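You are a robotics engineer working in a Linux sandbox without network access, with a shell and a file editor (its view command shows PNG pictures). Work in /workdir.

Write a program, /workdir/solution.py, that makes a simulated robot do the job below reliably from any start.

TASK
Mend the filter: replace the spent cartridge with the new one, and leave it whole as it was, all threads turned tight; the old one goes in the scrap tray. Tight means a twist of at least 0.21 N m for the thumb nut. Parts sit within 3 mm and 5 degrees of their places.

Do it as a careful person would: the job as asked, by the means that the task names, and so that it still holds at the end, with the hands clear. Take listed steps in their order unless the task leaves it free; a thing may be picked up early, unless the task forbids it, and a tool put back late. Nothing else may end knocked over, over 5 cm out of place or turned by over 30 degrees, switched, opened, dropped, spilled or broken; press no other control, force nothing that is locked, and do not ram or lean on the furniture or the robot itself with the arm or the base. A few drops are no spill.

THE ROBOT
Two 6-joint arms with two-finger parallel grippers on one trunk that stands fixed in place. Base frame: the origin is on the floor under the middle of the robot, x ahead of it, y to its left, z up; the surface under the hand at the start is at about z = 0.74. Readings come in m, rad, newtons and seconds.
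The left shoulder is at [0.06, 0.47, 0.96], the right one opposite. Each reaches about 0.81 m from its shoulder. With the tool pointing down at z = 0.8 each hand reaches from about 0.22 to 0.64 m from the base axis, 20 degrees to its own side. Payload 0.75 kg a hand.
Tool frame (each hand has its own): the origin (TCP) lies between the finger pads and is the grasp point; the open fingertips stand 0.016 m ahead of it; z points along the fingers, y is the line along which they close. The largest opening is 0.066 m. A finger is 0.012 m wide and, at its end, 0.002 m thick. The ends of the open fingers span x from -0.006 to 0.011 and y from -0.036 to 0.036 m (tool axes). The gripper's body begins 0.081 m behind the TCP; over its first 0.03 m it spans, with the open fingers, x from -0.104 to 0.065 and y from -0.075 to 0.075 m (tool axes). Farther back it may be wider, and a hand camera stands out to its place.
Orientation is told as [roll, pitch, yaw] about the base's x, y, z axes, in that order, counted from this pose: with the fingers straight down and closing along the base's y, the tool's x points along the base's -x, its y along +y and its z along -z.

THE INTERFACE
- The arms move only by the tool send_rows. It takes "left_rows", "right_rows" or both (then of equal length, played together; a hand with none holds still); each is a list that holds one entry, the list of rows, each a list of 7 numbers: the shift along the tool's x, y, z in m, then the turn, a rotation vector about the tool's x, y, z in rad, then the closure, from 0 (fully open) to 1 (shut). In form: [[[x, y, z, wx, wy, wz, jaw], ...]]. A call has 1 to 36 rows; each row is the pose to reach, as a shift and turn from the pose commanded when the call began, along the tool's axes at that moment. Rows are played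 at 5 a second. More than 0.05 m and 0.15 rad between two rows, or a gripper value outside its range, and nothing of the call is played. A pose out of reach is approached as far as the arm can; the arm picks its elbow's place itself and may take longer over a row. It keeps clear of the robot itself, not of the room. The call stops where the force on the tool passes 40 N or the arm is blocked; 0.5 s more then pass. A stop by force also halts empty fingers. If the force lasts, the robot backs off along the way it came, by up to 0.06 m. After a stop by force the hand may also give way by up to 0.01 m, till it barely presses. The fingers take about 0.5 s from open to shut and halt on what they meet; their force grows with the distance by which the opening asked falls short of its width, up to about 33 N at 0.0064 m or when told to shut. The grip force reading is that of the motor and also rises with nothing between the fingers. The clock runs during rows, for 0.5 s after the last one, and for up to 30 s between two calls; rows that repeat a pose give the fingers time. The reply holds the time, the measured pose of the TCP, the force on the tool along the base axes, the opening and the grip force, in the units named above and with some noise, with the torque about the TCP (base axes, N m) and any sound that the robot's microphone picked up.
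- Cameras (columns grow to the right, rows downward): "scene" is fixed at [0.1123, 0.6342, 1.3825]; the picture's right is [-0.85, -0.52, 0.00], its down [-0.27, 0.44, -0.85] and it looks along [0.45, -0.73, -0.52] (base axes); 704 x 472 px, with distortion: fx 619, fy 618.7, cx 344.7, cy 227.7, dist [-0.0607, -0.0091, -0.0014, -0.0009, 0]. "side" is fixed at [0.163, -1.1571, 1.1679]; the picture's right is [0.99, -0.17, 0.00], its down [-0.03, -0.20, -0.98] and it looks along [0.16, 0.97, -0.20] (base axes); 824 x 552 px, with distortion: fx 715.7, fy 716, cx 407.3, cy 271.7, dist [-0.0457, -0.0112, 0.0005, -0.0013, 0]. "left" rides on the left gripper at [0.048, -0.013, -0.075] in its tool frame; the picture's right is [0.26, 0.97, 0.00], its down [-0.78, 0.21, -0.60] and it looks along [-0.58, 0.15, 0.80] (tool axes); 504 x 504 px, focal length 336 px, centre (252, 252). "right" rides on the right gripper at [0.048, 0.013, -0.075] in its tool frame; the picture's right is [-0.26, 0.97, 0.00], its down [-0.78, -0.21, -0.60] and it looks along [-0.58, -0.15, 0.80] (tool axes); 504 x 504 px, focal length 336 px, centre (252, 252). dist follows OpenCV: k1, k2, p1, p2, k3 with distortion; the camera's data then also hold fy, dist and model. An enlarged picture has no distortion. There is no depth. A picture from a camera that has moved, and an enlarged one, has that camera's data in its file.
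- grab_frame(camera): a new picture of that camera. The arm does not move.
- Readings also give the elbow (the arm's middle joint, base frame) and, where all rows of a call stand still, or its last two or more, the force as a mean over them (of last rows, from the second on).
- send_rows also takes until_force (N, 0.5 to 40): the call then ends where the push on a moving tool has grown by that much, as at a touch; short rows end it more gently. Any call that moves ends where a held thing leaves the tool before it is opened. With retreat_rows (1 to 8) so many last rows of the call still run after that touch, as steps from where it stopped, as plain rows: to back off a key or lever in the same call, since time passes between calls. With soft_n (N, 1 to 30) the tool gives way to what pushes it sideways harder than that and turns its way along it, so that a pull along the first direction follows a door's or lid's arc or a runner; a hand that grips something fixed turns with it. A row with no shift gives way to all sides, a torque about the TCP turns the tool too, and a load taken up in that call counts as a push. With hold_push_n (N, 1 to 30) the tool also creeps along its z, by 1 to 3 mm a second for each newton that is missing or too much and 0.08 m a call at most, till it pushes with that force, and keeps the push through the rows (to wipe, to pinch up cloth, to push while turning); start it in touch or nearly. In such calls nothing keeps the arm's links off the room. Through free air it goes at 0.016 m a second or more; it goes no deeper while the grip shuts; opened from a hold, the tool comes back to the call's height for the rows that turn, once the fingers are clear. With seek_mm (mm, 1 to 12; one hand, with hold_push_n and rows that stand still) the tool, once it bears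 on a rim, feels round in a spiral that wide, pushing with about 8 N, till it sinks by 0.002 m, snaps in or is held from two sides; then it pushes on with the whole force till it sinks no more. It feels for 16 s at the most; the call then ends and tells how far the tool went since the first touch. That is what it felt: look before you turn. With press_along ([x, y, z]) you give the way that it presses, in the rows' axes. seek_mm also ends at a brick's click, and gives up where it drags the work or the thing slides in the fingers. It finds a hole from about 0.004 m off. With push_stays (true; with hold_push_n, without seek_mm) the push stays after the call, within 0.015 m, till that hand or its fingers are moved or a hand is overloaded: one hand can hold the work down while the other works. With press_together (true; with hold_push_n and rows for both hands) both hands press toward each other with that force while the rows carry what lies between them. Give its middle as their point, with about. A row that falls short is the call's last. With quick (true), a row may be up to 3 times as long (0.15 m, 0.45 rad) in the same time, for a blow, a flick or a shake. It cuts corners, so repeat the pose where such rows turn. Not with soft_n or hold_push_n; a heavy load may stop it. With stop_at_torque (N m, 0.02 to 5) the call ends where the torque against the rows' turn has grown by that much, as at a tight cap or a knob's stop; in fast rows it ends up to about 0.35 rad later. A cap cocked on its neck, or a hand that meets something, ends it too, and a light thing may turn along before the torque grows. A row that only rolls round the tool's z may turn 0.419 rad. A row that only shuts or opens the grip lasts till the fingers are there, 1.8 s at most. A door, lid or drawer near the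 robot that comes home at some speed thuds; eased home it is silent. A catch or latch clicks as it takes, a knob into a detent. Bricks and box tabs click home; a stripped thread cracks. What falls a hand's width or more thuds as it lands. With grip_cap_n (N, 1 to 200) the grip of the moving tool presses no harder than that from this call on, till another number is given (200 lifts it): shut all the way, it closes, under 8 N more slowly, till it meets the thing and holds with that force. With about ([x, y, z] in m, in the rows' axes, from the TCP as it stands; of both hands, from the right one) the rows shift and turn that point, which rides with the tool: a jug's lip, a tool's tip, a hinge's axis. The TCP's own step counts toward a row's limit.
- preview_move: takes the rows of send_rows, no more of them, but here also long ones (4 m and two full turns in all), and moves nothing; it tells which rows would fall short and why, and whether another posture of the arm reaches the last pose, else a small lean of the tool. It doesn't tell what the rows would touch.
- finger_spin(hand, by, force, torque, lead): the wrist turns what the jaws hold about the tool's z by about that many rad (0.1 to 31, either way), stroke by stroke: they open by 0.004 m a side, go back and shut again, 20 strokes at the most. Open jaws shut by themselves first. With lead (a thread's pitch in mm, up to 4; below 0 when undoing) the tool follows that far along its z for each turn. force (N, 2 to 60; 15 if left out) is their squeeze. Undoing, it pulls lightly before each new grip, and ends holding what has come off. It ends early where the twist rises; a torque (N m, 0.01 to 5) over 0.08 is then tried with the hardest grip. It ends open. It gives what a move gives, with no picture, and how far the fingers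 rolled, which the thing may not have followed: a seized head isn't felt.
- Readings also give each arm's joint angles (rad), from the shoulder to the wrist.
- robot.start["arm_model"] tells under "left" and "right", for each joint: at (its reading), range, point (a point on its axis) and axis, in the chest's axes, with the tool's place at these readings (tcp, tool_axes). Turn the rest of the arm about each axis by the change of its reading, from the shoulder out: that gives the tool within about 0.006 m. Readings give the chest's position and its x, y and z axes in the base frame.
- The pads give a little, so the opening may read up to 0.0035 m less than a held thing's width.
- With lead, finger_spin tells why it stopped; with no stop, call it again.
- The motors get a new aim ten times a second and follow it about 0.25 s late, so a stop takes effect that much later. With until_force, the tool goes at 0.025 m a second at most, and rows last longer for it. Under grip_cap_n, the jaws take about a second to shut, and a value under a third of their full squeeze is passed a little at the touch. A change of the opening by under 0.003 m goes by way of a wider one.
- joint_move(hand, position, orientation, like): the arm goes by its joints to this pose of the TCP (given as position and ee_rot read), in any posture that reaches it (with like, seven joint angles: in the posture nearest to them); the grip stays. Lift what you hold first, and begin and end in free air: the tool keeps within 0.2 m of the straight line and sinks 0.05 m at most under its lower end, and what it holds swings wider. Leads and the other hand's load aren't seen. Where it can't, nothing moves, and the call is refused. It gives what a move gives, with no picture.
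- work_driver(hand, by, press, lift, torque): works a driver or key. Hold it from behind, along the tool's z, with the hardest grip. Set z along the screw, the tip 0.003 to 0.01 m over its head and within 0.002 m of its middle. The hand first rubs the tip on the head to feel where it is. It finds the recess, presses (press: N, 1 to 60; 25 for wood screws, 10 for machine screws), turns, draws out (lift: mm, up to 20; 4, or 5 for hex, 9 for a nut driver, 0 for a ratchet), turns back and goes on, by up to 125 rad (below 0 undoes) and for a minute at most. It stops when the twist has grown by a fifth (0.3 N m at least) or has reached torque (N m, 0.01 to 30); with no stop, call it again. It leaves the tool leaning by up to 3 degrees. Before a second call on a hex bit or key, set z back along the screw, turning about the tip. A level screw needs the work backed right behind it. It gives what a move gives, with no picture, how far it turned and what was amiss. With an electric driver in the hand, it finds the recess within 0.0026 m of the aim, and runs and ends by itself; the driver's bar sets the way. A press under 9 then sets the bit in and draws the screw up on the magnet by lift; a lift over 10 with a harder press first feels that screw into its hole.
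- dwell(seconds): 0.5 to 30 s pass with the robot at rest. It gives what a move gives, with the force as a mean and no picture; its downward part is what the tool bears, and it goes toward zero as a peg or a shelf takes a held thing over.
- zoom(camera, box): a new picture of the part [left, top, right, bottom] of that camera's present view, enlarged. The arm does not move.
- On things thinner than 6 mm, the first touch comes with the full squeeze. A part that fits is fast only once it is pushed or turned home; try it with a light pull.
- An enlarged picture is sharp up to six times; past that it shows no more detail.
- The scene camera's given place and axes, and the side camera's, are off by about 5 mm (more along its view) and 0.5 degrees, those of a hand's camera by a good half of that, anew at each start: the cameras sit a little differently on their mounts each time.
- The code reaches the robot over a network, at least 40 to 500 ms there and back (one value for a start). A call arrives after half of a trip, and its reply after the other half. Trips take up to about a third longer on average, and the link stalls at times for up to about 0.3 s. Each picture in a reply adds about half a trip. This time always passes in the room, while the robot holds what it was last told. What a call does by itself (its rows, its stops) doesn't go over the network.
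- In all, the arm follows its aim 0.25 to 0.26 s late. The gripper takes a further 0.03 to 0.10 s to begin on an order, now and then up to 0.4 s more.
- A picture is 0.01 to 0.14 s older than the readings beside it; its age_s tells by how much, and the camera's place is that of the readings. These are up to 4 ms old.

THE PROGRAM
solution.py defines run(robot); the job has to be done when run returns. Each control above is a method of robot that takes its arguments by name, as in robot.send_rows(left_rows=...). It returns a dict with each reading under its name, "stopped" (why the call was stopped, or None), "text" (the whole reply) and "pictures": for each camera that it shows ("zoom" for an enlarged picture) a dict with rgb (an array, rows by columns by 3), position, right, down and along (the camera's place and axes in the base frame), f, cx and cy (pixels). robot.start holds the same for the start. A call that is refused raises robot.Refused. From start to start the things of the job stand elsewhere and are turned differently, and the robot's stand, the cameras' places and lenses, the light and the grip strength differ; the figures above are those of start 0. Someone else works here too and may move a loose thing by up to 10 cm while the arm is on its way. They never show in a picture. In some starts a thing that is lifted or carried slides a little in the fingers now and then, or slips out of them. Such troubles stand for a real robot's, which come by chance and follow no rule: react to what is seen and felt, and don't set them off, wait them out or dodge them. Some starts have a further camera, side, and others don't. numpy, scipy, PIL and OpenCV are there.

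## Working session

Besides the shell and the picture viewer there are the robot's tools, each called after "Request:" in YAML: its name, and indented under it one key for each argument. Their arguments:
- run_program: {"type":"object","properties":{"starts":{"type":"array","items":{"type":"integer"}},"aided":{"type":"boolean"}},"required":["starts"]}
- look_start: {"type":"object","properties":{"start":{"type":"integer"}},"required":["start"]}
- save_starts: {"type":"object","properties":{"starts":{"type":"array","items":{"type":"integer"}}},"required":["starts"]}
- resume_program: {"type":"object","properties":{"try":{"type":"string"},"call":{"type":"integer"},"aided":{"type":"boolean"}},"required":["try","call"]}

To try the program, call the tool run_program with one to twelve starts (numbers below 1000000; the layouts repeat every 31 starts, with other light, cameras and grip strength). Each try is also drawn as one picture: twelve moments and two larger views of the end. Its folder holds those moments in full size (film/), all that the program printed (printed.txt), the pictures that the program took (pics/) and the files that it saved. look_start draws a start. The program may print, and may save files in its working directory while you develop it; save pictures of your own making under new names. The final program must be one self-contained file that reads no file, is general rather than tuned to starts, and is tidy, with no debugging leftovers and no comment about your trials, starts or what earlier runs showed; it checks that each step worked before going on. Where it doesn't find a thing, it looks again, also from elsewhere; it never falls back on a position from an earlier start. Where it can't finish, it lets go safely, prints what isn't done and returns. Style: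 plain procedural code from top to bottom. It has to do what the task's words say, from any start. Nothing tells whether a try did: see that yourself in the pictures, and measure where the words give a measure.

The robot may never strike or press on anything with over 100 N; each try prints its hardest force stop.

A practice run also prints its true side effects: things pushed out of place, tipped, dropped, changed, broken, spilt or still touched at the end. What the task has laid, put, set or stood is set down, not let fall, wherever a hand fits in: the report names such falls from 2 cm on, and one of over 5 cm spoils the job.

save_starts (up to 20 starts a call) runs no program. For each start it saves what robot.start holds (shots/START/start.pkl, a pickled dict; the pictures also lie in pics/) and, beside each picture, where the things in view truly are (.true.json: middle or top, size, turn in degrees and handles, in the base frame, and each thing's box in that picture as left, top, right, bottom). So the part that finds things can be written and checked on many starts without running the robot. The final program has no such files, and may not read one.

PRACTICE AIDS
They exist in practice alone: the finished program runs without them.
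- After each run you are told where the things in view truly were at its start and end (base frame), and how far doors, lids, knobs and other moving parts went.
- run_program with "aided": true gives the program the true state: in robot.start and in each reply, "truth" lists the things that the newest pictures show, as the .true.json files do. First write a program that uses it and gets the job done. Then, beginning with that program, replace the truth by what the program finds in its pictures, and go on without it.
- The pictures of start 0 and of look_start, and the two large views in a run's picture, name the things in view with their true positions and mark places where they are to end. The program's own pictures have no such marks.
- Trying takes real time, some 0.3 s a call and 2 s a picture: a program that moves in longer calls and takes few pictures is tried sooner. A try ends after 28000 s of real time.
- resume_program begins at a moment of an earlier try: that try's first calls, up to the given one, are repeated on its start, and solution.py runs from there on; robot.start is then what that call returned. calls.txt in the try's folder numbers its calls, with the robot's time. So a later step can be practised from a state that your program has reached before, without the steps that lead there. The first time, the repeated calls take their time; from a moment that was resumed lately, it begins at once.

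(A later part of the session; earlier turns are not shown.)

```bash
cd /workdir; cat src/e_look.py src/y_ck.py src/z_dbg.py
```

```text
# ---------------------------------------------------------------- looking

# Doubt about an arm's six joint offsets and its shift, before and after it has first seen the filter.
FIRST_DOUBT = np.array([0.012, 0.012, 0.012, 0.03, 0.03, 0.045, 0.015, 0.015, 0.003])
LATER_DOUBT = np.array([0.003, 0.003, 0.003, 0.008, 0.008, 0.008, 0.002, 0.002, 0.002])


def calibrate_mount(S, hand):
    """Finds from the open fingers how the camera really sits on the hand."""
    arm = S[hand]
    picture = prepare(S['robot'].grab_frame(camera=hand)['pictures'][hand])
    T, match, _ = fit(picture, arm['read'], finger_shape(), np.diag([0.003] * 3 + [0.002] * 3), tries=4)
    print('mount', hand, mm(between(arm['read'], T)), round(match, 2))  #D
    if match > arm.get('mount match', 0.4):
        arm['mount'], arm['mount match'] = inverse(T) @ arm['read'], match
    return match


def mask(picture, corners):
    """Rules out what lies behind the hull of some points, given in the camera's frame."""
    hull = cv2.convexHull(np.clip(project(picture, corners), -3e4, 3e4).astype(np.int32))
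    cv2.fillConvexPoly(picture['masked'], hull, 1)
    cv2.polylines(picture['masked'], [hull], True, 1, 5)


def photo(S, hand):
    """A picture from a hand, with the camera's corrected pose and the fingers masked."""
    arm = S[hand]
    picture = prepare(S['robot'].grab_frame(camera=hand)['pictures'][hand])
    picture['on tool'] = arm['mount'] @ inverse(forward(arm, arm['q'])[0]) @ picture['pose']
    picture['pose'] = true_pose(arm) @ picture['on tool']
    for side in (1, -1):
        corners = (FINGER_HULL + [0, (arm['width'] - OPENING) / 2, 0]) * [1, side, 1]
        mask(picture, apply(inverse(picture['on tool']), corners))
    return picture


def mask_load(S, hand, picture):
    """The picture with the part that the hand holds, if any, masked too."""
    name = S[hand]['holds']
    if name:
        corners = np.vstack([ring(SHAPES[name]['radius'] + 0.003, z, 16) for z in (0, SHAPES[name]['height'])])
        mask(picture, apply(inverse(picture['pose']) @ S['at'][name], corners))
    return picture


def covers(S, *ignored):
    """What may hide an edge: the solids of all known things but the ignored ones."""
    return [(T, SHAPES[name]['solids']) for name, T in S['at'].items() if name not in ignored]


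def locate_hand(S, hand, picture, doubt=LATER_DOUBT):
    """Corrects the arm's error from where the filter shows in its picture. Tells whether it did."""
    arm, base = S[hand], S['at']['base']

    def apparent(error):
        return picture['pose'] @ inverse(true_pose(arm, error=error) @ picture['on tool']) @ base

    A = np.stack([between(base, apparent(arm['error'] + e)) / 1e-5 for e in 1e-5 * np.eye(9)], 1) * doubt
    T, match, count = fit(picture, base, assembled(S['mounted']), np.linalg.cholesky(A @ A.T),
                          covers(S, 'base', *S['mounted']), tries=5 if doubt is FIRST_DOUBT else 2)
    before = true_pose(arm)  #D
    good = match > 0.33 and count > 100
    if good:
        for _ in range(3):
            arm['error'] = arm['error'] + doubt * (np.linalg.pinv(A) @ between(apparent(arm['error']), T))
        picture['pose'] = true_pose(arm) @ picture['on tool']
    print('  hand', hand, 'fix', mm(miss(true_pose(arm), before)), 'match %.2f' % match, count); show(S, picture, 'locate')  #D
    return good


def outlook(arm, angle):
    """A pose high over the table, turned by angle from straight ahead toward the robot's middle."""
    shoulder = arm['points'][1]
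    ahead = np.array([np.cos(angle), -np.sign(shoulder[1]) * np.sin(angle), 0])
    return tool_pose(arm, shoulder * [1, 1, 0] + 0.3 * ahead + UP * (TABLE + 0.29), -0.15)


def sight(S, hand, tilt, doubt=LATER_DOUBT):
    """Brings an empty hand to a view of the filter and corrects the arm's error there."""
    arm, foot = S[hand], S['at']['base'][:3, 3]
    ahead = turn(UP * heading(arm, foot))[:, 0]
    for back, height in ((0.04, 0.2), (0.09, 0.24), (0.14, 0.22)):
        back += 0.05 * (doubt is FIRST_DOUBT) + 0.9 * height * np.tan(min(tilt, 0.7))
        travel(S, hand, tool_pose(arm, foot - back * ahead + UP * height, min(tilt, 0.7)))
        if locate_hand(S, hand, photo(S, hand), doubt):
            return
    raise Unfinished('the %s hand cannot make out the filter' % hand)


def spot_filter(S, picture):
    """Takes the filter's place from a picture, if it shows there."""
    spread = np.diag([0.008, 0.008, 0.004, 0.025, 0.025, 0.15])
    fits = [fit(picture, pose(place, turn(UP * yaw)), assembled(S['mounted']), spread, tries=1)
            for place, _ in candidates(picture, SHAPES['base']['patches'], count=2) for yaw in np.arange(-1.2, 1.8, 0.4)]
    T, match, count = max(fits, key=lambda result: result[1] * result[2], default=(None, 0, 0))
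    print('filter', T if T is None else mm(T[:3, 3]), round(match, 2), count)  #D
    if match < 0.38 or count < 200:
        return False
    eye, ray = picture['pose'][:3, 3], T[:3, 3] - picture['pose'][:3, 3]
    S['at']['base'] = pose(eye + ray * (TABLE - eye[2]) / ray[2], turn(UP * np.arctan2(T[1, 0], T[0, 0])))
    for name, z in S['mounted'].items():
        S['at'][name] = shifted(S['at']['base'], UP * z)
    return True


def find_filter(S):
    if spot_filter(S, prepare(S['robot'].grab_frame(camera='scene')['pictures']['scene'])):
        return
    for hand in HANDS:
        for angle in (0.6, 1.0, 0.2):
            travel(S, hand, outlook(S[hand], angle))
            if spot_filter(S, photo(S, hand)):
                return
        park(S, hand)
    raise Unfinished('the filter was not found')


def measure(S, picture, name, expected, doubt):
    """The pose of a part that is within about doubt of where it is expected, and its match."""
    height, standing = SHAPES[name]['height'], lean(expected) < 0.01
    if standing:
        spread = pivoted([doubt, doubt, 0.003], [0.015, 0.015], 0.0)
    else:
        spread = pivoted([0.003, doubt, doubt], [min(1.6 * doubt / height, 0.2)] * 2, height / 2)
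    T, match, count = fit(picture, expected, shape_seen(picture, name, expected), spread, covers(S, name), tries=2)
    print('  see', name, mm(miss(T, expected))[:5], 'match %.2f' % match, count, 'lean %.2f low %.3f' % (lean(T), lowest(name, T) - TABLE))  #D
    if standing:
        likely, T = abs(T[2, 3] - expected[2, 3]) < 0.012 and lean(T) < 0.1, pose(T[:3, 3])
    else:
        likely = lowest(name, T) > TABLE - 0.01
    return (T, match) if likely and match > 0.36 and count > 40 else (None, 0.0)


def nut_posture(S, picture, place, angles):
    """The pose that best suits a close picture of the nut resting on a place, upright or leant by one of the angles."""
    finds = []
    for angle in (0.0, *angles):
        free = np.sin(angle) > 0.01
        spread = pivoted([0.003] * 3, [0.25 if free else 0.02, 0.1 if free else 0.02], SHAPES['nut']['height'] / 2)
        for yaw in np.arange(8 if free else 1) * np.pi / 4:
            T, match, count = fit(picture, resting('nut', place, angle, yaw), all_round('nut'), spread,
                                  covers(S, 'nut'), tries=2)
            if match > 0.38:
                finds.append(((match - 0.3) * count * (1 if angle else 1.15), T if angle else pose(T[:3, 3])))
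    print('  posture', [(int(m), round(float(lean(T)), 2)) for m, T in sorted(finds, key=lambda f: -f[0])[:6]])  #D
    return max(finds, key=lambda found: found[0], default=(0, None))[1]


def open_ground(S, name):
    """The cells of the table on which a thing may have come to rest within the hands' reach."""
    from_filter = distances(S['at']['base'][:3, 3])
    allowed = (from_filter > 0.045) & (np.minimum(*(distances(S[hand]['points'][1]) for hand in HANDS)) < 0.68)
    if name == 'nut':
        # Other small black things lie on the table, on ground that never was bare.
        allowed &= (cv2.erode(S['bare'].astype(np.uint8), np.ones((5, 5), np.uint8)) > 0) | (from_filter < 0.13)
    return allowed


def spot_thing(S, pictures, name):
    """Takes the place of a thing that stands on the table from the picture that shows it best."""
    shape, finds = SHAPES[name], []
    least_score, least_match = {'tray': (0.8, 0.0), 'nut': (0.88, 0.38)}.get(name, (0.5, 0.47))
    for picture in pictures:
        for place, score in candidates(picture, shape['patches'], open_ground(S, name),
                                       apart=max(shape['radius'], 0.035)):
            print('  candidate', name, mm(place), round(score, 2))  #D
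            if score > least_score:
                T, match = (pose(place), 1.0) if name == 'tray' else measure(S, picture, name, pose(place), 0.006)
                finds += [(match * score, T)] * int(match > least_match)
    if finds:
        S['at'][name] = at_height(max(finds, key=lambda found: found[0])[1], TABLE)
    return bool(finds)


def spot_fallen(S, pictures, name):
    """Takes the pose of a long part that lies on its side from the picture that shows it best."""
    finds = []
    for picture in pictures if 'colours' in SHAPES[name] else ():
        guesses = [(score, resting(name, place, np.pi / 2, yaw)) for yaw in np.arange(16) * np.pi / 8
                   for place, score in candidates(picture, lying_patches(name, yaw), open_ground(S, name), 2)]
        for score, guess in sorted(guesses, key=lambda guess: -guess[0])[:8]:
            T, match = measure(S, picture, name, guess, 0.008)
            finds += [(match * score, T)] * int(match * score > 0.4)
    if finds:
        S['at'][name] = max(finds, key=lambda found: found[0])[1]
    return bool(finds)


def survey(S, hand, angles=(1.0, 0.6, 0.2)):
    """Looks over a hand's side of the table and notes where it is bare. Returns the pictures."""
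    pictures = []
    for angle in angles:
        travel(S, hand, outlook(S[hand], angle))
        pictures.append(mask_load(S, hand, photo(S, hand)))
        show(S, pictures[-1], 'survey')  #D
    S[hand]['bare'] = np.any([on_grid(p, colour_maps(p)['table'], 0, 0.0) > 0.5 for p in pictures], 0)
    S['bare'] = S['bare'] | S[hand]['bare']
    return pictures


def find(S, hand, name):
    """Finds a thing on the table anew, with this hand's camera or else with the other's too."""
    for angles in ((1.0, 0.6, 0.2), (0.0, 0.4, 0.8, 1.2)):
        pictures = survey(S, hand, angles)
        if spot_thing(S, pictures, name):
            return
        park(S, hand)
        more = survey(S, OTHER[hand], angles)
        park(S, OTHER[hand])
        if spot_thing(S, more, name) or spot_fallen(S, pictures + more, name):
            return
    raise Unfinished('the %s was not found' % NAMES[name])


def park(S, hand):
    travel(S, hand, outlook(S[hand], 0.5))


def free_spot(S, hand, name):
    """A bare place for a part in the hand's reach, clear of other things and not behind the filter."""
    arm, foot = S[hand], S['at']['base'][:3, 3]
    bare = cv2.morphologyEx(arm['bare'].astype(np.uint8), cv2.MORPH_CLOSE, np.ones((3, 3), np.uint8))
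    room = cv2.distanceTransform(bare, cv2.DIST_L2, 5) * GRID_STEP
    span, yaw, depth = distances(arm['points'][1]), heading(arm, GRID), GRID[..., 0]
    margins = [room - 0.05, span - 0.28, 3 * (0.57 - span), foot[0] + 0.015 - depth,
               2 * (depth - PLATFORM + SHAPES[name]['pad'] / 4)]
    for other in set(S['at']) - {name, *S['mounted']}:
        x, y, _ = np.moveaxis(S['at'][other][:3, 3] - GRID, 2, 0)
        if name != 'nut':
            margins.append(np.hypot(x, y) - {'nut': 0.07, 'base': 0.11}.get(other, 0.12))
        elif other != 'tray':
            # At the nut the gripper's body comes lower than the tops of the other parts.
            ahead, aside = x * np.cos(yaw) + y * np.sin(yaw), y * np.cos(yaw) - x * np.sin(yaw)
            margins.append(np.hypot(np.maximum(abs(ahead - 0.02) - 0.085, 0), np.maximum(abs(aside) - 0.075, 0))
                           - SHAPES[other]['radius'])
    score = np.minimum(np.min(margins, 0), 0.015) + 0.05 * (depth - distances(foot))
    best = np.unravel_index(score.argmax(), score.shape)
    print('spot', mm(GRID[best] - foot), 'margins', mm([m[best] for m in margins])); LOG.append(dict(kind='bare', hand=hand, bare=arm['bare'].copy(), spot=GRID[best], things={k: v.copy() for k, v in S['at'].items()}))  #D
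    if room[best] < 0.04:
        raise Unfinished('there is no free place on the table')
    return GRID[best]


def ground_is(picture, place, colour, radius):
    """Whether all that a picture shows of the ground round a place has the colour."""
    shares = on_grid(picture, colour_maps(picture)[colour], 0, -1.0)
    shares = shares[(distances(place) < radius) & (shares >= 0)]
    print('  ground', colour, len(shares), round(float(shares.mean()), 2) if len(shares) else None)  #D
    return np.sum(shares < 0.5) <= 3 + 0.1 * len(shares)


import os, builtins  #D
def print(*a, **k):  #D
    with open('dbg.txt', 'a') as f: builtins.print(*a, file=f)  #D
    if str(a[0]).startswith(('Trying', 'Stopped', 'The ', 'SOUND')): builtins.print(*[str(x)[:110] for x in a])  #D
class Counter:  #D
    def __init__(self, robot): self.robot, self.calls, self.start, self.Refused, self.t = robot, 0, robot.start, robot.Refused, 0  #D
    def __getattr__(self, name):  #D
        def call(**k):  #D
            self.calls += 1  #D
            r = getattr(self.robot, name)(**k)  #D
            self.t = r.get('time', self.t)  #D
            for t in r.get('truth', []):  #D
                if t['name'] in ('new cartridge', 'scrap tray', 'filter bell', 'thumb nut', 'spent cartridge', 'leaflet'):  #D
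                    LOG.append(dict(kind='truth', t=self.t, call=self.calls, name=t['name'], centre=t['centre'], tilt=t.get('tilt'), yaw=t.get('yaw')))  #D
            return r  #D
        return call  #D
def mark(S, name):  #D
    print('== mark', name, 'call', S['robot'].calls, 't', S['reply']['time'])  #D
    pickle.dump(({k: v for k, v in S.items() if k not in ('robot', 'reply')}, S['robot'].calls), open('ck_%s.pkl' % name, 'wb'))  #D
def restore(robot, folder, name):  #D
    S, calls = pickle.load(open('/workdir/runs/%s/ck_%s.pkl' % (folder, name), 'rb'))  #D
    S['robot'] = robot; robot.calls = calls; S['reply'] = robot.start  #D
    return S  #D
LOG = []  #D
def show(S, picture, name):  #D
    im = picture['rgb'][:, :, ::-1].copy()  #D
    im = cv2.resize(im, None, fx=1.5, fy=1.5, interpolation=cv2.INTER_CUBIC)  #D
    for k, uv in enumerate(picture.get('marks', [])):  #D
        for u, v in uv: cv2.circle(im, (int(((u + .5) * 1.5 - .5) * 16), int(((v + .5) * 1.5 - .5) * 16)), 14, [(0, 255, 255), (255, 0, 255), (0, 0, 255)][k % 3], -1, cv2.LINE_AA, 4)  #D
    S['n'] = S.get('n', 0) + 1  #D
    cv2.putText(im, '%d %s' % (S['n'], name), (5, 20), 0, 0.7, (0, 0, 255), 2)  #D
    cv2.imwrite('d%03d.jpg' % S['n'], im)  #D
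    LOG.append(dict(kind='pic', n=S['n'], name=name, pic={k: (cv2.imencode('.png', v)[1] if k in ('rgb', 'masked') else v) for k, v in picture.items() if k not in ('image', 'marks')}, things={k: v.copy() for k, v in S['at'].items()}))  #D
def truth(S, name):  #D
    for t in S['reply'].get('truth', []):  #D
        if t['name'] == name: return t['centre'], 'yaw', t['yaw'], 'tilt', t['tilt']  #D
def mm(x): return np.round(np.array(x) * 1000, 1).tolist()  #D
def tell(S, name):  #D
    t = truth(S, NAMES[name])  #D
    if t and 'base' in S['at']:  #D
        S['true base'] = S.get('true base', [x['centre'] for x in S['robot'].start.get('truth', []) if x['name'] == 'filter bell'][:1] or [[0, 0]])  #D
        mine = apply(S['at'][name], UP * SHAPES[name]['height'] / 2) - S['at']['base'][:3, 3]  #D
        true = np.array(t[0]) - np.r_[S['true base'][0][:2], TABLE]  #D
        print('      TRUE', name, mm(true), 'yaw', t[2], 'tilt', t[4], 'mine-true', mm(mine - true), 't', S['reply']['time'], flush=True)  #D
```

```bash
cd /workdir; cat src/f_hand.py src/g_job.py
```

```text
# ---------------------------------------------------------------- handling

PAD_AHEAD = 0.007       # from the TCP to the middle of the pads
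CARRY = 0.170           # height of a carried part's foot over the table
# For each part the heights of its foot at which it has to slip over something on its way down.
LEDGES = {'new': (ROD_TIP, 0.040), 'bell': (0.124, 0.054, 0.038), 'nut': (ROD_TIP,)}


def grasp_pose(arm, name, foot, tilt):
    T = tool_pose(arm, foot + UP * SHAPES[name]['pad'], tilt) @ pose([0, 0, -PAD_AHEAD])
    return within_reach(arm, T, foot + UP * SHAPES[name]['pad'])


def holding(arm, foot):
    """The tool's pose that has the held part upright, as far as the arm reaches, on a given foot."""
    T = pose(foot) @ inverse(arm['grip'])
    for _ in range(2):
        yaw = heading(arm, T[:3, 3]) - np.arctan2(-T[0, 1], T[1, 1])
        T = pose(foot, turn(UP * yaw)) @ pose(-foot) @ T
    return within_reach(arm, T, foot)


def best_hand(S, name, *places):
    """The hand that carries a part between the places with the least tilt, and that tilt."""
    top = UP * (CARRY + SHAPES[name]['pad'] + PAD_AHEAD)
    tilts = {hand: max(least_tilt(S[hand], np.r_[place[:2], TABLE] + top) for place in places) for hand in HANDS}
    hand = min(HANDS, key=lambda h: (S[h]['holds'] != name, tilts[h], gap(S[h]['points'][1], places[0])))
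    return hand, max(tilts[hand], 0.15)


def has_hold(arm, name):
    return arm['squeeze'] > 4 and -0.006 < arm['width'] - 2 * SHAPES[name]['radius'] < 0.003


def take_hold(S, hand, name, foot):
    """Notes that the shut fingers hold a part, which they have centred between them."""
    arm = S[hand]
    tool = true_pose(arm)
    across = tool[:3, 1]
    foot = foot - across * (across @ (foot + UP * SHAPES[name]['pad'] - tool[:3, 3]))
    S['at'][name] = pose(foot, turn(UP * np.arctan2(-across[0], across[1])))
    arm['grip'], arm['holds'] = inverse(tool) @ S['at'][name], name
    S['mounted'].pop(name, None)


def check_grip(S, hand):
    """Makes sure that the part is still held, and measures how it now sits in the fingers."""
    arm = S[hand]
    name = arm['holds']
    if not has_hold(arm, name):
        raise Mishap('the %s has left the fingers' % NAMES[name])
    picture = photo(S, hand)
    spread = np.diag([0.002, 0.0007, 0.003, 0.015, 0.04, 1e-4])
    spread[:2, 3:5] = SHAPES[name]['pad'] * np.array([[0, -spread[4, 4]], [spread[3, 3], 0]])
    for widen in (1, 3):
        T, match, count = fit(picture, S['at'][name], SHAPES[name], spread * widen, tries=2)
        print('  grip', name, mm(between(S['at'][name], T))[:5], 'match %.2f' % match, count, 'w %.4f' % arm['width'])  #D
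        if match > 0.36:
            arm['grip'], S['at'][name] = inverse(true_pose(arm)) @ T, T
            break
    show(S, picture, 'grip'); tell(S, name)  #D
    return picture


def close_in(S, hand, name, tilt):
    """Brings the open fingers round a part, looking at each stage. Tells whether it was there."""
    arm = S[hand]
    for away, doubt in ((0.03, 0.008), (0.03, 0.004), (0.0, 0.002)):
        foot = S['at'][name][:3, 3]
        goal = shifted(grasp_pose(arm, name, foot, tilt) @ pose([0, 0, -away]), UP * away)
        if doubt > 0.005:
            travel(S, hand, goal)
        elif away and gap(goal[:3, 3], true_pose(arm)[:3, 3]) < 0.003:
            continue
        else:
            settle(S, hand, goal, 0.002, 2)
        picture = photo(S, hand)
        seen, _ = measure(S, picture, name, S['at'][name], doubt)
        show(S, picture, name)  #D
        if seen is None:
            return False
        S['at'][name] = seen
    settle(S, hand, grasp_pose(arm, name, S['at'][name][:3, 3], tilt), 0.002, 2)
    return True


def shut_on(S, hand, name):
    """Shuts the fingers as far as a firm hold of the part needs."""
    set_jaw(S, hand, SHAPES[name]['shut'])
    if not has_hold(S[hand], name):
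        S['lost'] = name
        raise Mishap('the fingers missed the %s' % NAMES[name])


def pick(S, hand, name, tilt):
    """Takes a part from the table, or lifts it off the rod."""
    if S[hand]['holds'] == name:
        return
    sight(S, hand, tilt)
    if not close_in(S, hand, name, tilt):
        S['lost'] = name
        raise Mishap('the %s is not where it was' % NAMES[name])
    foot, on_rod = S['at'][name][:3, 3], name in S['mounted']
    shut_on(S, hand, name)
    take_hold(S, hand, name, foot)
    tell(S, name)  #D
    if on_rod:
        carry(S, hand, foot, pace=0.015)


def carry(S, hand, place, pace=0.02):
    """Lifts the held part and carries it to above a place. Returns the picture taken there."""
    arm = S[hand]
    feet = [S['at'][arm['holds']][:3, 3], place]
    move(S, hand, *[holding(arm, np.r_[foot[:2], TABLE + CARRY]) for foot in feet], pace=pace)
    return check_grip(S, hand)


def let_go(S, hand):
    """Opens the fingers and draws them off the part. Returns where that then stands."""
    arm = S[hand]
    name, arm['holds'] = arm['holds'], None
    S['lost'], S['at'][name] = name, pose(S['at'][name][:3, 3])
    set_jaw(S, hand, OPENING)
    move(S, hand, shifted(true_pose(arm) @ pose([0, 0, -0.025]), UP * 0.03), pace=0.015)
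    picture = photo(S, hand)
    seen, _ = measure(S, picture, name, S['at'][name], 0.004)
    show(S, picture, 'left ' + name); tell(S, name)  #D
    if seen is None:
        raise Mishap('the %s does not stand where it was put' % NAMES[name])
    S['lost'], S['at'][name] = None, seen
    return seen[:3, 3]


def set_down(S, hand, place, colour):
    """Stands the held part on a place, if the ground there still has its colour."""
    arm = S[hand]
    if not ground_is(mask_load(S, hand, carry(S, hand, place)), place, colour, 0.04):
        raise Mishap('the place for the %s has changed' % NAMES[arm['holds']])
    move(S, hand, holding(arm, place + UP * 0.028), pace=0.02)
    check_grip(S, hand)
    move(S, hand, holding(arm, place - UP * 0.002), pace=0.006)
    print('  down', mm(S['at'][arm['holds']][:3, 3] - place), np.round(arm['wrench'], 2))  #D
    if S['at'][arm['holds']][2, 3] - place[2] > 0.012:
        raise Mishap('the %s has come down on something' % NAMES[arm['holds']])
    let_go(S, hand)


def lower_past(S, hand, ledge):
    """Lowers the held part along the rod from just over a ledge to well below it.

    Where it comes down on the ledge instead, it is lifted and tried a little to the side.
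    """
    arm, axis = S[hand], S['at']['base'][:3, 3]
    name = arm['holds']
    for aside in [np.zeros(3)] * 2 + list(ring(0.0018, 0.0, 5)) + list(ring(0.0034, 0.0, 8)):
        move(S, hand, holding(arm, axis + aside + UP * (ledge + 0.007)), pace=0.012)
        check_grip(S, hand)
        settle(S, hand, holding(arm, axis + aside + UP * (ledge + 0.007)))
        move(S, hand, holding(arm, axis + aside + UP * (ledge - 0.012)), pace=0.004)
        print('  past', name, ledge, mm(S['at'][name][:3, 3] - axis), np.round(arm['wrench'], 2)); tell(S, name)  #D
        if S['at'][name][2, 3] - TABLE < ledge - 0.005:
            return
    raise Mishap('the %s does not go on' % NAMES[name])


def put_on(S, hand):
    """Takes the held part down the rod as far as it goes."""
    carry(S, hand, S['at']['base'][:3, 3])
    for ledge in LEDGES[S[hand]['holds']]:
        lower_past(S, hand, ledge)


def mount(S, name, height):
    S['mounted'][name] = height
    S['at'][name] = shifted(S['at']['base'], UP * height)


def seat(S, hand):
    """Presses the held part home, lets go and makes sure that it sits at its height."""
    arm, axis = S[hand], S['at']['base'][:3, 3]
    name = arm['holds']
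    move(S, hand, holding(arm, axis + UP * (SEAT[name] - 0.008)), pace=0.004)
    print('  seat', name, mm(S['at'][name][:3, 3] - axis), np.round(arm['wrench'], 2))  #D
    move(S, hand, holding(arm, axis + UP * SEAT[name]), pace=0.004)
    foot = let_go(S, hand)
    print('  seated', name, mm(foot - axis))  #D
    if foot[2] - TABLE - SEAT[name] > 0.005:
        S['lost'] = name
        raise Mishap('the %s is not home' % NAMES[name])
    mount(S, name, SEAT[name])


# ---------------------------------------------------------------- the thumb nut

STROKE = 2.75           # the wrist rolls from this angle on one side to the same on the other
THREAD_TOP = 0.1415     # height of the nut's foot where it leaves the thread
RISE = 0.00125 * STROKE / np.pi     # of the nut in one stroke
TIGHT = 0.21


def turning_pose(S, hand, height):
    """The tool's pose round the nut with its foot at a height, the wrist's axis along the rod."""
    return grasp_pose(S[hand], 'nut', S['at']['base'][:3, 3] + UP * (height + 0.002), 0.0)


def reach_for_nut(S, hand):
    """Sets the open fingers round the nut on the rod."""
    travel(S, hand, turning_pose(S, hand, SEAT['nut'] + 0.035))
    for height in (SEAT['nut'] + 0.035, SEAT['nut'] + 0.003):
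        settle(S, hand, turning_pose(S, hand, height), 0.002)
        locate_hand(S, hand, photo(S, hand))


def regrip(S, hand, angle):
    """Opens, rolls the wrist to an angle, centres the fingers on the nut and shuts."""
    set_jaw(S, hand, 0.046)
    roll_to(S, hand, angle)
    goal = turning_pose(S, hand, np.clip(S['nut height'], SEAT['nut'], THREAD_TOP))
    settle(S, hand, goal @ nudge(between(goal, true_pose(S[hand])) * [0, 0, 0, 0, 0, 1]), 0.0017)
    shut_on(S, hand, 'nut')


def comes_off(S, hand):
    """Pulls lightly at the nut. If it follows, it is lifted clear of the rod."""
    arm = S[hand]
    start = true_pose(arm)
    move(S, hand, shifted(start, UP * 0.012), pace=0.004)
    print('  pull', mm(true_pose(arm)[:3, 3] - start[:3, 3]), np.round(arm['wrench'], 2)); tell(S, 'nut')  #D
    rise = true_pose(arm)[2, 3] - start[2, 3]
    if rise < 0.0035:
        move(S, hand, start, pace=0.004)
        return False
    take_hold(S, hand, 'nut', S['at']['base'][:3, 3] + UP * (THREAD_TOP + rise))
    move(S, hand, shifted(start, UP * 0.028), pace=0.006)
    return True


def unscrew(S, hand):
    """Undoes the nut and lifts it off the rod."""
    reach_for_nut(S, hand)
    shut_on(S, hand, 'nut')
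    for _ in range(14):
        if S['nut height'] >= THREAD_TOP and comes_off(S, hand):
            roll_to(S, hand, 0.0)
            check_grip(S, hand)
            return
        regrip(S, hand, STROKE)
        stopped = roll_to(S, hand, -STROKE)
        S['nut height'] += RISE
        print('  undo', mm(true_pose(S[hand])[:3, 3] - S['at']['base'][:3, 3]), 'w %.4f' % S[hand]['width'], S[hand]['squeeze'], np.round(S[hand]['wrench'], 2)); tell(S, 'nut')  #D
        if stopped:
            raise Mishap(stopped)
    raise Unfinished('the thumb nut does not come off')


def twist(arm):
    """The torque with which the wrist turns clockwise."""
    return -arm['wrench'][3:] @ arm['read'][:3, 2]


def tighten(S, hand, friction):
    """Turns the nut on in small steps. Returns the greatest twist felt, less the wrist's friction."""
    arm, greatest = S[hand], 0.0
    if arm['spin'] * arm['aim'][5] > 1.2:
        regrip(S, hand, 0.0)
    for _ in range(32):
        send(S, hand, [[0, 0, 0, 0, 0, 0.045, arm['jaw']]] * 3)
        print('  tight q7 %.3f' % arm['q'][5], 'w %.4f' % arm['width'], 'twist %.3f' % twist(arm)); tell(S, 'nut')  #D
        greatest = max(greatest, twist(arm) - friction)
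        if greatest > TIGHT + 0.13:
            break
    return greatest


def screw(S, hand):
    """Runs the nut in the fingers down the thread and tightens it. Returns the twist that it then stands."""
    arm, running = S[hand], []
    for _ in range(14):
        stopped = roll_to(S, hand, STROKE, 0.2, stop_at_torque=0.12)
        print('  on', mm(true_pose(arm)[:3, 3] - S['at']['base'][:3, 3]), 'q7 %.2f' % arm['q'][5], 'w %.4f' % arm['width'], 'twist %.3f' % twist(arm), np.round(arm['wrench'], 2)); tell(S, 'nut')  #D
        S['nut height'] = max(S['nut height'] - RISE, SEAT['nut'])
        if not has_hold(arm, 'nut'):
            raise Mishap('the thumb nut has left the fingers')
        if stopped or twist(arm) > 0.17:
            reached = tighten(S, hand, np.clip(np.median(running or [0.05]), 0.03, 0.1))
            if reached > TIGHT + 0.04:
                return reached
        else:
            running.append(twist(arm))
        regrip(S, hand, -STROKE)
        move(S, hand, shifted(true_pose(arm), -UP * 0.002), pace=0.004)
    raise Mishap('the thumb nut does not turn tight')


# ---------------------------------------------------------------- the job

def prepare_arms(S):
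    start = S['robot'].start
    for hand in HANDS:
        S[hand] = make_arm(start, hand)
    note(S, start)
    for hand in HANDS:
        swing(S, hand, outlook(S[hand], 0.5))
        calibrate_mount(S, hand)


def take_turn(S, hand):
    """Gets the other hand out of the way."""
    if S['working'] == OTHER[hand]:
        park(S, OTHER[hand])
    S['working'] = hand


def look_round(S):
    find_filter(S)
    first, pictures = best_hand(S, 'nut', S['at']['base'][:3, 3])[0], []
    for hand in (OTHER[first], first):
        take_turn(S, hand)
        sight(S, hand, 0.05, FIRST_DOUBT)
        calibrate_mount(S, hand)
        locate_hand(S, hand, photo(S, hand))
        print(mm(S[hand]['error']))  #D
        pictures += survey(S, hand)
    S['bare at first'] = S['left']['bare'] | S['right']['bare']
    for name in ('new', 'tray'):
        if not spot_thing(S, pictures, name):
            find(S, first, name)
    print({k: mm(T[:3, 3]) for k, T in S['at'].items()})  #D


def remove_nut(S):
    hand = best_hand(S, 'nut', S['at']['base'][:3, 3])[0]
    take_turn(S, hand)
    spot_thing(S, survey(S, hand), 'new')
    place = free_spot(S, hand, 'nut')
    if 'nut' in S['mounted']:
        unscrew(S, hand)
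    pick(S, hand, 'nut', 0.0)
    set_down(S, hand, place, 'table')


def remove_bell(S):
    foot = S['at']['bell'][:3, 3]
    hand = best_hand(S, 'bell', foot)[0]
    take_turn(S, hand)
    spot_thing(S, survey(S, hand), 'new')
    place = free_spot(S, hand, 'bell')
    pick(S, hand, 'bell', best_hand(S, 'bell', foot, place)[1])
    set_down(S, hand, place, 'table')


def scrap_spent(S):
    hand, tilt = best_hand(S, 'spent', S['at']['spent'][:3, 3], S['at']['tray'][:3, 3])
    take_turn(S, hand)
    find(S, hand, 'tray')
    pick(S, hand, 'spent', tilt)
    set_down(S, hand, S['at']['tray'][:3, 3] + UP * 0.004, 'ruddy')
    find(S, hand, 'tray')
    print('  tray', mm(S['at']['spent'][:3, 3] - S['at']['tray'][:3, 3]))  #D
    if gap(S['at']['spent'][:3, 3], S['at']['tray'][:3, 3]) > 0.06:
        raise Mishap('the spent cartridge is not in the tray')


def fit_part(S, name):
    hand, tilt = best_hand(S, name, S['at']['base'][:3, 3], S['at'][name][:3, 3])
    take_turn(S, hand)
    pick(S, hand, name, tilt)
    put_on(S, hand)
    seat(S, hand)


def fit_cartridge(S):
    fit_part(S, 'new')


def fit_bell(S):
    fit_part(S, 'bell')


def fit_nut(S):
    hand = best_hand(S, 'nut', S['at']['base'][:3, 3])[0]
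    take_turn(S, hand)
    if 'nut' in S['mounted']:
        reach_for_nut(S, hand)
        shut_on(S, hand, 'nut')
    else:
        pick(S, hand, 'nut', 0.0)
        put_on(S, hand)
        mark(S, 'nut_on')  #D
        S['nut height'] = THREAD_TOP
    S[hand]['holds'], S['lost'] = None, 'nut'
    reached = screw(S, hand)
    take_hold(S, hand, 'nut', S['at']['base'][:3, 3] + UP * SEAT['nut'])
    foot = let_go(S, hand)
    print('  seated nut', mm(foot - S['at']['base'][:3, 3]))  #D
    mount(S, 'nut', SEAT['nut'])
    if foot[2] - TABLE - SEAT['nut'] > 0.005:
        S['nut height'] = THREAD_TOP
        unscrew(S, hand)
        raise Mishap('the thumb nut jammed above the bell')
    print('The thumb nut was tightened with %.2f N m.' % reached)


def look_on_rod(S, hand, name):
    """Tells whether a lost part sits on the rod, and notes it there."""
    axis = S['at']['base'][:3, 3]
    S['mounted'].pop(name, None)
    sight(S, hand, 0.15)
    picture = photo(S, hand)
    heights = [SEAT[name] + 0.003] + [z for z in LEDGES.get(name, ()) if z < 0.1]
    seen, _ = max((measure(S, picture, name, pose(axis + UP * z), 0.003) for z in heights), key=lambda m: m[1])
    show(S, picture, 'on rod?')  #D
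    if seen is not None and gap(seen[:3, 3], axis) < 0.012:
        mount(S, name, max(seen[2, 3] - TABLE, SEAT[name]))
    return name in S['mounted']


def recover(S):
    """After a mishap: gets the working hand into free air and looks for a part that is lost."""
    hand = S['working']
    arm = S[hand]
    show(S, photo(S, hand), 'mishap'); print('   truth', [(t['name'], t.get('centre'), t.get('tilt')) for t in S['reply'].get('truth', []) if t['name'] in NAMES.values()])  #D
    if arm['holds'] and has_hold(arm, arm['holds']):
        carry(S, hand, S['at'][arm['holds']][:3, 3], pace=0.012)
        if arm['astray']:
            travel(S, hand, shifted(true_pose(arm), UP * 0.03))
        return
    S['lost'], arm['holds'] = arm['holds'] or S['lost'], None
    set_jaw(S, hand, OPENING)
    if S['lost'] and not look_on_rod(S, hand, S['lost']):
        find(S, hand, S['lost'])
    S['lost'] = None


def attempt(S, step):
    """Carries out a step, and after a mishap takes it up again from the state that it finds."""
    for tries in range(6):
        try:
            if tries:
                recover(S)
            return step(S)
        except Mishap as mishap:
            print('Trying again:', mishap)
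    raise Unfinished('it kept going wrong')


def clear_hands(S):
    """Stands a part that is still held on the table, and draws both hands back."""
    for hand in sorted(HANDS, key=lambda h: h != S['working']):
        try:
            if S[hand]['holds']:
                recover(S)
                survey(S, hand)
                set_down(S, hand, free_spot(S, hand, S[hand]['holds']), 'table')
            set_jaw(S, hand, OPENING)
            park(S, hand)
        except (Mishap, Unfinished, S['robot'].Refused) as trouble:
            print('The %s hand could not be cleared: %s.' % (hand, trouble))


STEPS = [(look_round, 'find the things'), (remove_nut, 'take the thumb nut off'),
         (remove_bell, 'take the bell off'), (scrap_spent, 'put the spent cartridge in the scrap tray'),
         (fit_cartridge, 'fit the new cartridge'), (fit_bell, 'put the bell on'),
         (fit_nut, 'screw the thumb nut tight')]


def run(robot):
    robot = Counter(robot)  #D
    S = {'robot': robot, 'at': {}, 'working': None, 'lost': None, 'nut height': SEAT['nut'],
         'mounted': {name: SEAT[name] for name in ('spent', 'bell', 'nut')}}
    prepare_arms(S)
    for number, (step, _) in enumerate(STEPS):
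        try:
            attempt(S, step)
            mark(S, 'step%d' % number)  #D
        except (Unfinished, robot.Refused) as trouble:
            print('Stopped: %s. Not done: %s.' % (trouble, ', '.join(words for _, words in STEPS[number:])))
            break
    clear_hands(S)
run_ = run  #D
def run(robot):  #D
    try: run_(robot)  #D
    finally: pickle.dump(LOG, open('log.pkl', 'wb'))  #D
```

```bash
cd /workdir; cat t18.py; echo ------; cat lib.py; echo ------; cat mock.py; echo -----; cat exp8.py; cat ed.py; cat mk.sh
```

```text
from lib import *
import builtins
cases=pickle.load(open('cases.pkl','rb'))
st=pickle.load(open('shots/0/start.pkl','rb'))
def pp(p0):
    p=prepare(p0); p['pose']=p0['pose']; p['masked']=p0['masked']; return p
print=lambda *a,**k:None
for c in cases:
    name=c['name']; t0=time.time()
    P=[pp(p) for p in c['pics']]
    S={'at':dict(c['pics'][0]['things']),'bare':np.any([on_grid(p, colour_maps(p)['table'], 0, 0.0) > 0.5 for p in map(pp,c['first'])], 0)}
    for h in HANDS: S[h]=make_arm(st,h)
    how='stand' if spot_thing(S,P[:2],name) or spot_thing(S,P[2:],name) else 'fallen' if spot_fallen(S,P,name) else None
    T=S['at'].get(name)
    builtins.print(c['run'][9:],name,c['truth']['tilt'],how,how and (np.round((middle(name,T)-c['centre'])*1e3).astype(int).tolist(),int(np.degrees(lean(T)))),'%.0fs'%(time.time()-t0),end=' | ',flush=True)
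------
import pickle,glob,sys,time
for f in ('a_head','b_arm','c_see','d_shapes','e_look','f_hand','z_dbg'): exec(open(f'/workdir/src/{f}.py').read())
np.set_printoptions(precision=3,suppress=True,linewidth=200)
def pics(run):
    out={}
    for e in pickle.load(open(f'/workdir/runs/{run}/log.pkl','rb')):
        if isinstance(e,dict) and e.get('kind')=='pic':
            p=e['pic']
            for k in ('rgb','masked'):
                if p[k].ndim==1 or p[k].shape[1]==1: p[k]=cv2.imdecode(p[k],-1)
            q=prepare(p); q['pose']=p['pose']; q['masked']=p['masked']; q['things']=e['things']; q['name']=e['name']; q['truth']=e.get('truth',[]); out[e['n']]=q
    return out
def draw(p,items,scale=1.8):
    im=cv2.resize(p['rgb'][:,:,::-1],None,fx=scale,fy=scale,interpolation=cv2.INTER_CUBIC)
    for k,(T,shape) in enumerate(items):
        for u,v in visible_edges(p,T,shape,(),shape['spacing'])[1]:
            cv2.circle(im,(int(((u+.5)*scale-.5)*16),int(((v+.5)*scale-.5)*16)),16,[(0,255,255),(255,0,255),(0,0,255)][k%3],-1,cv2.LINE_AA,4)
    return im
def tile(ims,c=2,name='v/a.png'):
    h=max(i.shape[0] for i in ims); w=max(i.shape[1] for i in ims)
    ims=[cv2.copyMakeBorder(i,0,h-i.shape[0],0,w-i.shape[1],0) for i in ims]
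    while len(ims)%c: ims.append(ims[0]*0)
    cv2.imwrite('/workdir/'+name,np.vstack([np.hstack(ims[k:k+c]) for k in range(0,len(ims),c)]))
def tune(p,T,edge,spacing=0.0008,span=(-0.003,0.003),idx=2,solids=()):
    """scan one size of an edge for the best edge strength"""
    res=[]
    for d in np.arange(span[0],span[1],0.0001):
        e=list(edge); e[idx]+=d
        pts,px,n,ch,_=visible_edges(p,T,{'edges':[tuple(e)],'solids':list(solids)},(),spacing)
        if len(pts)<3: continue
        res.append((profiles(p,px,n,ch,0)[:,0].mean(),e[idx]))
    r=np.array(res); pk=[(round(r[i,1]*1e3,1),round(r[i,0])) for i in range(1,len(r)-1) if r[i,0]>r[i-1,0] and r[i,0]>=r[i+1,0] and r[i,0]>4]
    return pk
------
"""Control-flow smoke test: kinematic robot, vision stubbed."""
import sys, pickle, json, glob, os, numpy as np
start_no = sys.argv[1]; faults = sys.argv[2:]
os.makedirs('/tmp/mock', exist_ok=True); os.chdir('/tmp/mock'); os.system('rm -f /tmp/mock/*')
G = {}; exec(open('/workdir/solution.py').read(), G); globals().update({k: v for k, v in G.items() if not k.startswith('__') and k != 'print'})
st = pickle.load(open(f'/workdir/shots/{start_no}/start.pkl', 'rb'))
th = {t['name']: t for f in glob.glob(f'/workdir/shots/{start_no}/pics/*.true.json') for t in json.load(open(f))['things']}
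W = {k: np.r_[th[n]['centre'][:2], TABLE] for k, n in (('base', 'filter bell'), ('new', 'new cartridge'), ('tray', 'scrap tray'))}
for k in ('spent', 'bell', 'nut'): W[k] = W['base'] + UP * SEAT[k]
class Refused(Exception): pass
class Robot:
    Refused = Refused
    def __init__(s):
        s.start = st; s.t = 0; s.arm = {h: make_arm(st, h) for h in HANDS}; s.q = {h: s.arm[h]['at'].copy() for h in HANDS}
        s.cmd = {h: s.arm[h]['tool'] for h in HANDS}; s.w = {h: 0.066 for h in HANDS}; s.held = {h: None for h in HANDS}; s.turns = 0.0; s.tw = 0
        s.cam = {h: inverse(s.arm[h]['tool']) @ camera_pose(st['pictures'][h]) for h in HANDS}; s.n = 0; s.jaw = {h: 0 for h in HANDS}; s.aim = dict(s.q)
    def tool(s, h): return forward(s.arm[h], s.q[h])[0]
    def reply(s, stopped=None):
        r = {'time': round(s.t, 1), 'stopped': stopped, 'text': '', 'pictures': {}}
        for h in HANDS:
            T = s.tool(h)
            r.update({h + '_joint angles': np.insert(s.q[h], 2, 0).tolist(), h + '_position': T[:3, 3].tolist(), h + '_ee_rot': Rotation.from_matrix(T[:3, :3] @ DOWN).as_euler('xyz').tolist(),
                      h + '_gripper_width': s.w[h], h + '_force': [0, 0, 0], h + '_torque': [0, 0, s.tw], h + '_finger_force': 20 * bool(s.held[h])})
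        return r
    def go(s, h, T):
        s.aim[h] = backward(s.arm[h], T, s.aim[h]); old = s.q[h]; s.q[h] = s.aim[h] + sag(s.arm[h], s.aim[h]); s.cmd[h] = T
        assert abs(s.q[h][5]) < 3.05, 'q7 limit'
        if s.held[h]:
            k, g = s.held[h]
            if k == 'nut' and gap(W[k], W['base']) < 0.005 and W[k][2] < TABLE + 0.1425:
                s.turns += (s.q[h][5] - old[5]) * s.arm[h]['spin']; s.tw = 0.05 + max(0, s.turns) * 0.6
                if s.turns > -37.25: W[k] = W['base'] + UP * (0.134 - s.turns * 0.0002); s.held[h] = k, apply(inverse(s.tool(h)), W[k]); return
                s.turns = max(s.turns, -37.3)
            W[k] = apply(s.tool(h), g)
            if k == 'nut' and gap(W[k], W['base']) < 0.005: W[k][2] = max(W[k][2], TABLE + 0.1415)
            if gap(W[k], W['base']) < 0.005: W[k][2] = max(W[k][2], TABLE + SEAT[k])
    def joint_move(s, hand, position, orientation, like):
        s.aim[hand] = np.array(like)[JOINTS]; s.go(hand, pose(position, Rotation.from_euler('xyz', orientation).as_matrix() @ DOWN)); s.t += 2; return s.reply()
    def send_rows(s, left_rows=None, right_rows=None, **o):
        json.dumps([left_rows, right_rows, o])
        h = 'left' if left_rows else 'right'; rows = np.array((left_rows or right_rows)[0]); assert 1 <= len(rows) <= 36 and rows.shape[1] == 7
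        c0, last = s.cmd[h], np.eye(4); s.t += 0.7
        for row in rows:
            d = between(last, nudge(row[:6])); last = nudge(row[:6]); s.t += 0.2
            assert np.linalg.norm(d[:3]) <= 0.05 and np.linalg.norm(d[3:]) <= (0.419 if np.abs(d[:5]).max() < 1e-6 else 0.15), d
            s.go(h, c0 @ last)
            if row[6] != s.jaw[h] and row[6] > s.jaw[h] and abs(row[6]-(1-0.046/0.066))>1e-6:
                near = [k for k in ('nut', 'bell', 'spent', 'new') if np.linalg.norm(W[k] + UP * (SHAPES[k]['pad'] + 0.007) - s.tool(h)[:3, 3]) < 0.014]
                s.w[h] = 2 * SHAPES[near[0]]['radius'] - 0.002 if near else 0.066*(1-row[6])
                if near: s.held[h] = near[0], apply(inverse(s.tool(h)), W[near[0]])
            elif row[6] != s.jaw[h]: s.held[h] = None; s.w[h] = 0.066 * (1 - row[6]); s.tw = 0
            s.jaw[h] = row[6]
            if s.held[h] and 'slip:' + s.held[h][0] in faults and W[s.held[h][0]][2] > TABLE + 0.16:
                k = s.held[h][0]; faults.remove('slip:' + k); s.held[h] = None; s.w[h] = 0.066*(1-row[6])
                W[k] = W['base'] + UP * (SEAT[k] if k != 'nut' else 0.1415) if gap(W[k], W['base']) < 0.02 else np.r_[W[k][:2] + 0.02, TABLE]
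                return s.reply('the held thing left the tool')
            if s.tw > 0.17 and 'stop_at_torque' in o: return s.reply('torque')
        return s.reply()
    def grab_frame(s, camera):
        p = dict(st['pictures'][camera]); p['rgb'] = np.full_like(p['rgb'], (150, 200, 160))
        if camera in HANDS:
            T = s.tool(camera) @ s.cam[camera]; p.update(position=T[:3, 3], right=T[:3, 0], down=T[:3, 1], along=T[:3, 2])
        return {'pictures': {camera: p}}
def fit(picture, prior, shape, spread, covers=(), tries=3):
    for k in ('nut', 'bell', 'spent', 'new'):
        if shape is SHAPES[k]:
            return (pose(W[k], prior[:3, :3]), 0.7, 300) if np.linalg.norm(W[k] - prior[:3, 3]) < 0.025 else (prior, 0.1, 300)
    return (pose(W['base']) if 'patches' in shape else prior), 0.7, 300
G['fit'] = fit
G['candidates'] = lambda picture, name, allowed=True, count=3: [(W[name], 0.9)] * int(W[name][2] < TABLE + 0.02)
gi = G['ground_is']; G['ground_is'] = lambda *a: gi(*a) or True
G['show'] = lambda *a: None
r = Robot(); G['run'](r)
print('end t', round(r.t), {k: np.round((v - W['base']) * 1000).tolist() for k, v in W.items()})
-----

send_ = send
def send(S, hand, rows, **options):
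    if S.get('drop') is not None and len(rows) > 12:
        k = int(S['drop'] * (len(rows) - 3)); S['drop'] = None
        rows = [list(r) for r in rows]
        for r in rows[k:]: r[6] = 0.0
        S[hand]['jaw'] = 0.0
        send_(S, hand, rows[:k + 3], **options)
        raise Mishap('dropped')
    return send_(S, hand, rows, **options)
show_ = show
def show(S, picture, name):
    show_(S, picture, name); LOG[-1]['truth'] = S['robot'].last_truth
class Counter2(Counter):
    def __getattr__(self, name):
        f = Counter.__getattr__(self, name)
        def call(**k):
            r = f(**k); self.last_truth = r.get('truth', []); return r
        return call
def run(robot):
    robot = Counter2(robot); robot.last_truth = []
    S = {'robot': robot, 'at': {}, 'working': None, 'lost': None, 'nut height': SEAT['nut'],
         'mounted': {name: SEAT[name] for name in ('spent', 'bell', 'nut')}}
    rng = np.random.default_rng(int(abs(robot.start['left_position'][0]) * 1e4))
    try:
        prepare_arms(S); look_round(S)
        foot = S['at']['base'][:3, 3]
        for name in ('nut', 'bell', 'spent', 'new'):
            if name in ('nut', 'bell'):
                hand = best_hand(S, name, foot)[0]; take_turn(S, hand); survey(S, hand); place = free_spot(S, hand, name)
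            elif name == 'spent':
                place = S['at']['tray'][:3, 3]; hand = best_hand(S, name, foot, place)[0]; take_turn(S, hand)
            else:
                place = foot; hand = best_hand(S, name, foot, S['at']['new'][:3, 3])[0]; take_turn(S, hand)
            if name == 'nut': unscrew(S, hand)
            else: pick(S, hand, name, best_hand(S, name, S['at'][name][:3, 3], place)[1])
            arm = S[hand]
            S['drop'] = rng.uniform(0.35, 0.9)
            try:
                carry(S, hand, place, pace=0.02 if name == 'new' else 0.012)
                send_(S, hand, [[0, 0, 0, 0, 0, 0, 0.0]] * 3); arm['jaw'] = 0.0; S['drop'] = None
            except Mishap as m: pass
            arm['holds'] = None
            set_jaw(S, hand, OPENING)
            show(S, photo(S, hand), 'dropped ' + name)
            S['at'].pop(name)
            sight(S, hand, 0.15)
            out = None
            for h in (hand, OTHER[hand]):
                take_turn(S, h)
                for angle in (1.0, 0.6):
                    travel(S, h, outlook(S[h], angle)); show(S, photo(S, h), 'after ' + name)
                    out = next((t for t in robot.last_truth if t['name'] == NAMES[name]), out)
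            print('The', name, out and (mm(np.array(out['centre']) - foot), out['tilt'], out['yaw']))
            if out and name in ('nut', 'bell') and gap(out['centre'], foot) < 0.02 and out['centre'][2] > 0.8: break
    except (Mishap, Unfinished) as e: print('Stopped', e)
    finally: pickle.dump(LOG, open('log.pkl', 'wb'))
def sub(f, a, b, n=1):
    s=open('src/'+f).read(); assert s.count(a)>=1, (f,a); open('src/'+f,'w').write(s.replace(a,b) if n==0 else s.replace(a,b,n))
def cut(f, a, b, new):
    s=open('src/'+f).read(); i=s.index(a); j=s.index(b,i) if b else len(s); open('src/'+f,'w').write(s[:i]+new+s[j:])
#!/bin/bash
cd /workdir; cat src/a_head.py src/y_ck.py src/z_dbg.py src/b_arm.py src/c_see.py src/d_shapes.py src/e_look.py src/f_hand.py src/g_job.py "$@" > solution.py; python3 -m py_compile solution.py
```

```bash
cd /workdir; cat t15.py; cat ev.py; ls runs | tail -30; ls
```

```text
from lib import *
def pivoted(shifts, turns, pivot):
    spread = np.diag([*shifts, *turns, 1e-4])
    spread[:2, 3:5] = pivot * np.array([[0, -turns[1]], [turns[0], 0]])
    return spread
cases=pickle.load(open('cases.pkl','rb'))
ims=[]
for c in cases:
    name=c['name']
    if name=='nut': continue
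    t0=time.time(); res=[]
    for k,p0 in enumerate(c['pics']):
        p=prepare(p0); p['pose']=p0['pose']; p['masked']=p0['masked']
        S={'at':dict(p0['things'])}
        allowed=distances(S['at']['base'][:3,3])>0.05
        hyp=sorted([(s,yaw,pl) for yaw in np.arange(16)*np.pi/8 for pl,s in candidates(p,lying_patches(name,yaw),allowed,2)],key=lambda h:-h[0])[:5]
        for s,yaw,pl in hyp:
            E=resting(name,pl,np.pi/2,yaw)
            T,m,n=fit(p,E,all_round(name),pivoted([0.007]*3,[0.15,0.15],SHAPES[name]['height']/2),covers(S,name),tries=2)
            res.append((m*s,m,s,n,k,T,p))
    res.sort(key=lambda r:-r[0])
    def d(r): return '%.2f m%.2f s%.2f n%d pic%d err %s lean %d low %d'%(*r[:5],np.round((middle(name,r[5])-c['centre'])*1e3).astype(int).tolist(),np.degrees(lean(r[5])),(lowest(name,r[5])-TABLE)*1e3)
    false=[r for r in res if np.linalg.norm(middle(name,r[5])-c['centre'])>0.03]
    print(c['run'][9:],name,c['truth']['tilt'],'|',d(res[0]),'| false',d(false[0])[:16] if false else None,'%.0fs'%(time.time()-t0),flush=True)
    if c['truth']['tilt']>20:
        r=res[0]; im=draw(r[6],[(r[5],all_round(name))],1.5); x,y=(project(r[6],apply(inverse(r[6]['pose']),middle(name,r[5])))*1.5).astype(int).clip(0,755)
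        im=cv2.copyMakeBorder(im,150,150,150,150,0)[y:y+300,x:x+300]; cv2.putText(im,c['run'][9:]+name,(3,16),0,0.55,(0,0,255),2)
        top=(project(r[6],apply(inverse(r[6]['pose'])@r[5],UP*SHAPES[name]['height']))*1.5).astype(int)-[x,y]+150; cv2.circle(im,tuple(map(int,top)),4,(0,0,255),-1); ims.append(im)
tile(ims,6)
from lib import *
for d in sorted(glob.glob('runs/01[2-9]_*')+glob.glob('runs/0[2-9]*')):
    if len(sys.argv)>1 and not any(a in d for a in sys.argv[1:]): continue
    try: L=pickle.load(open(d+'/log.pkl','rb'))
    except Exception as e: continue
    for e in L:
        if isinstance(e,dict) and e.get('kind')=='move' and e['stopped'] and 'torque' not in e['stopped'] and 'twist' not in e['stopped']:
            print(d[5:],e['t'],e.get('call'),e['hand'],e['holds'],np.round(e.get('tcp',np.eye(4))[:3,3],3),e['stopped'][:110])
015_start3
015_start4
015_start7
016_start19
017_start19
018_start1
018_start11
018_start15
018_start16
018_start19
018_start21
018_start22
018_start24
018_start27
018_start29
018_start4
018_start6
019_start0
019_start10
019_start13
019_start18
019_start19
019_start2
019_start23
019_start3
019_start5
019_start7
019_start8
019_start9
020_start0
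__pycache__
cases.pkl
ed.py
ev.py
exp1.py
exp2.py
exp3.py
exp4.py
exp5.py
exp6.py
exp6b.py
exp7.py
exp8.py
expc.py
fits.pkl
fr.pkl
geo.py
kin.py
lay.py
lib.py
m2.py
meas.py
mk.sh
mock.py
mont.py
mv.py
pics
runs
sheet.py
shots
solution.py
solution_015.py
solution_018.py
src
src_012
src_015
src_018
start0
t1.py
t10.py
t11.py
t12.py
t13.py
t14.py
t15.py
t16.py
t17.py
t18.py
t2.py
t3.py
t4.py
t5.py
t6.py
t7.py
t8.py
t9.py
tr.py
v
vis.py
x_prev.py
x_prev2.py
x_strip.py
```

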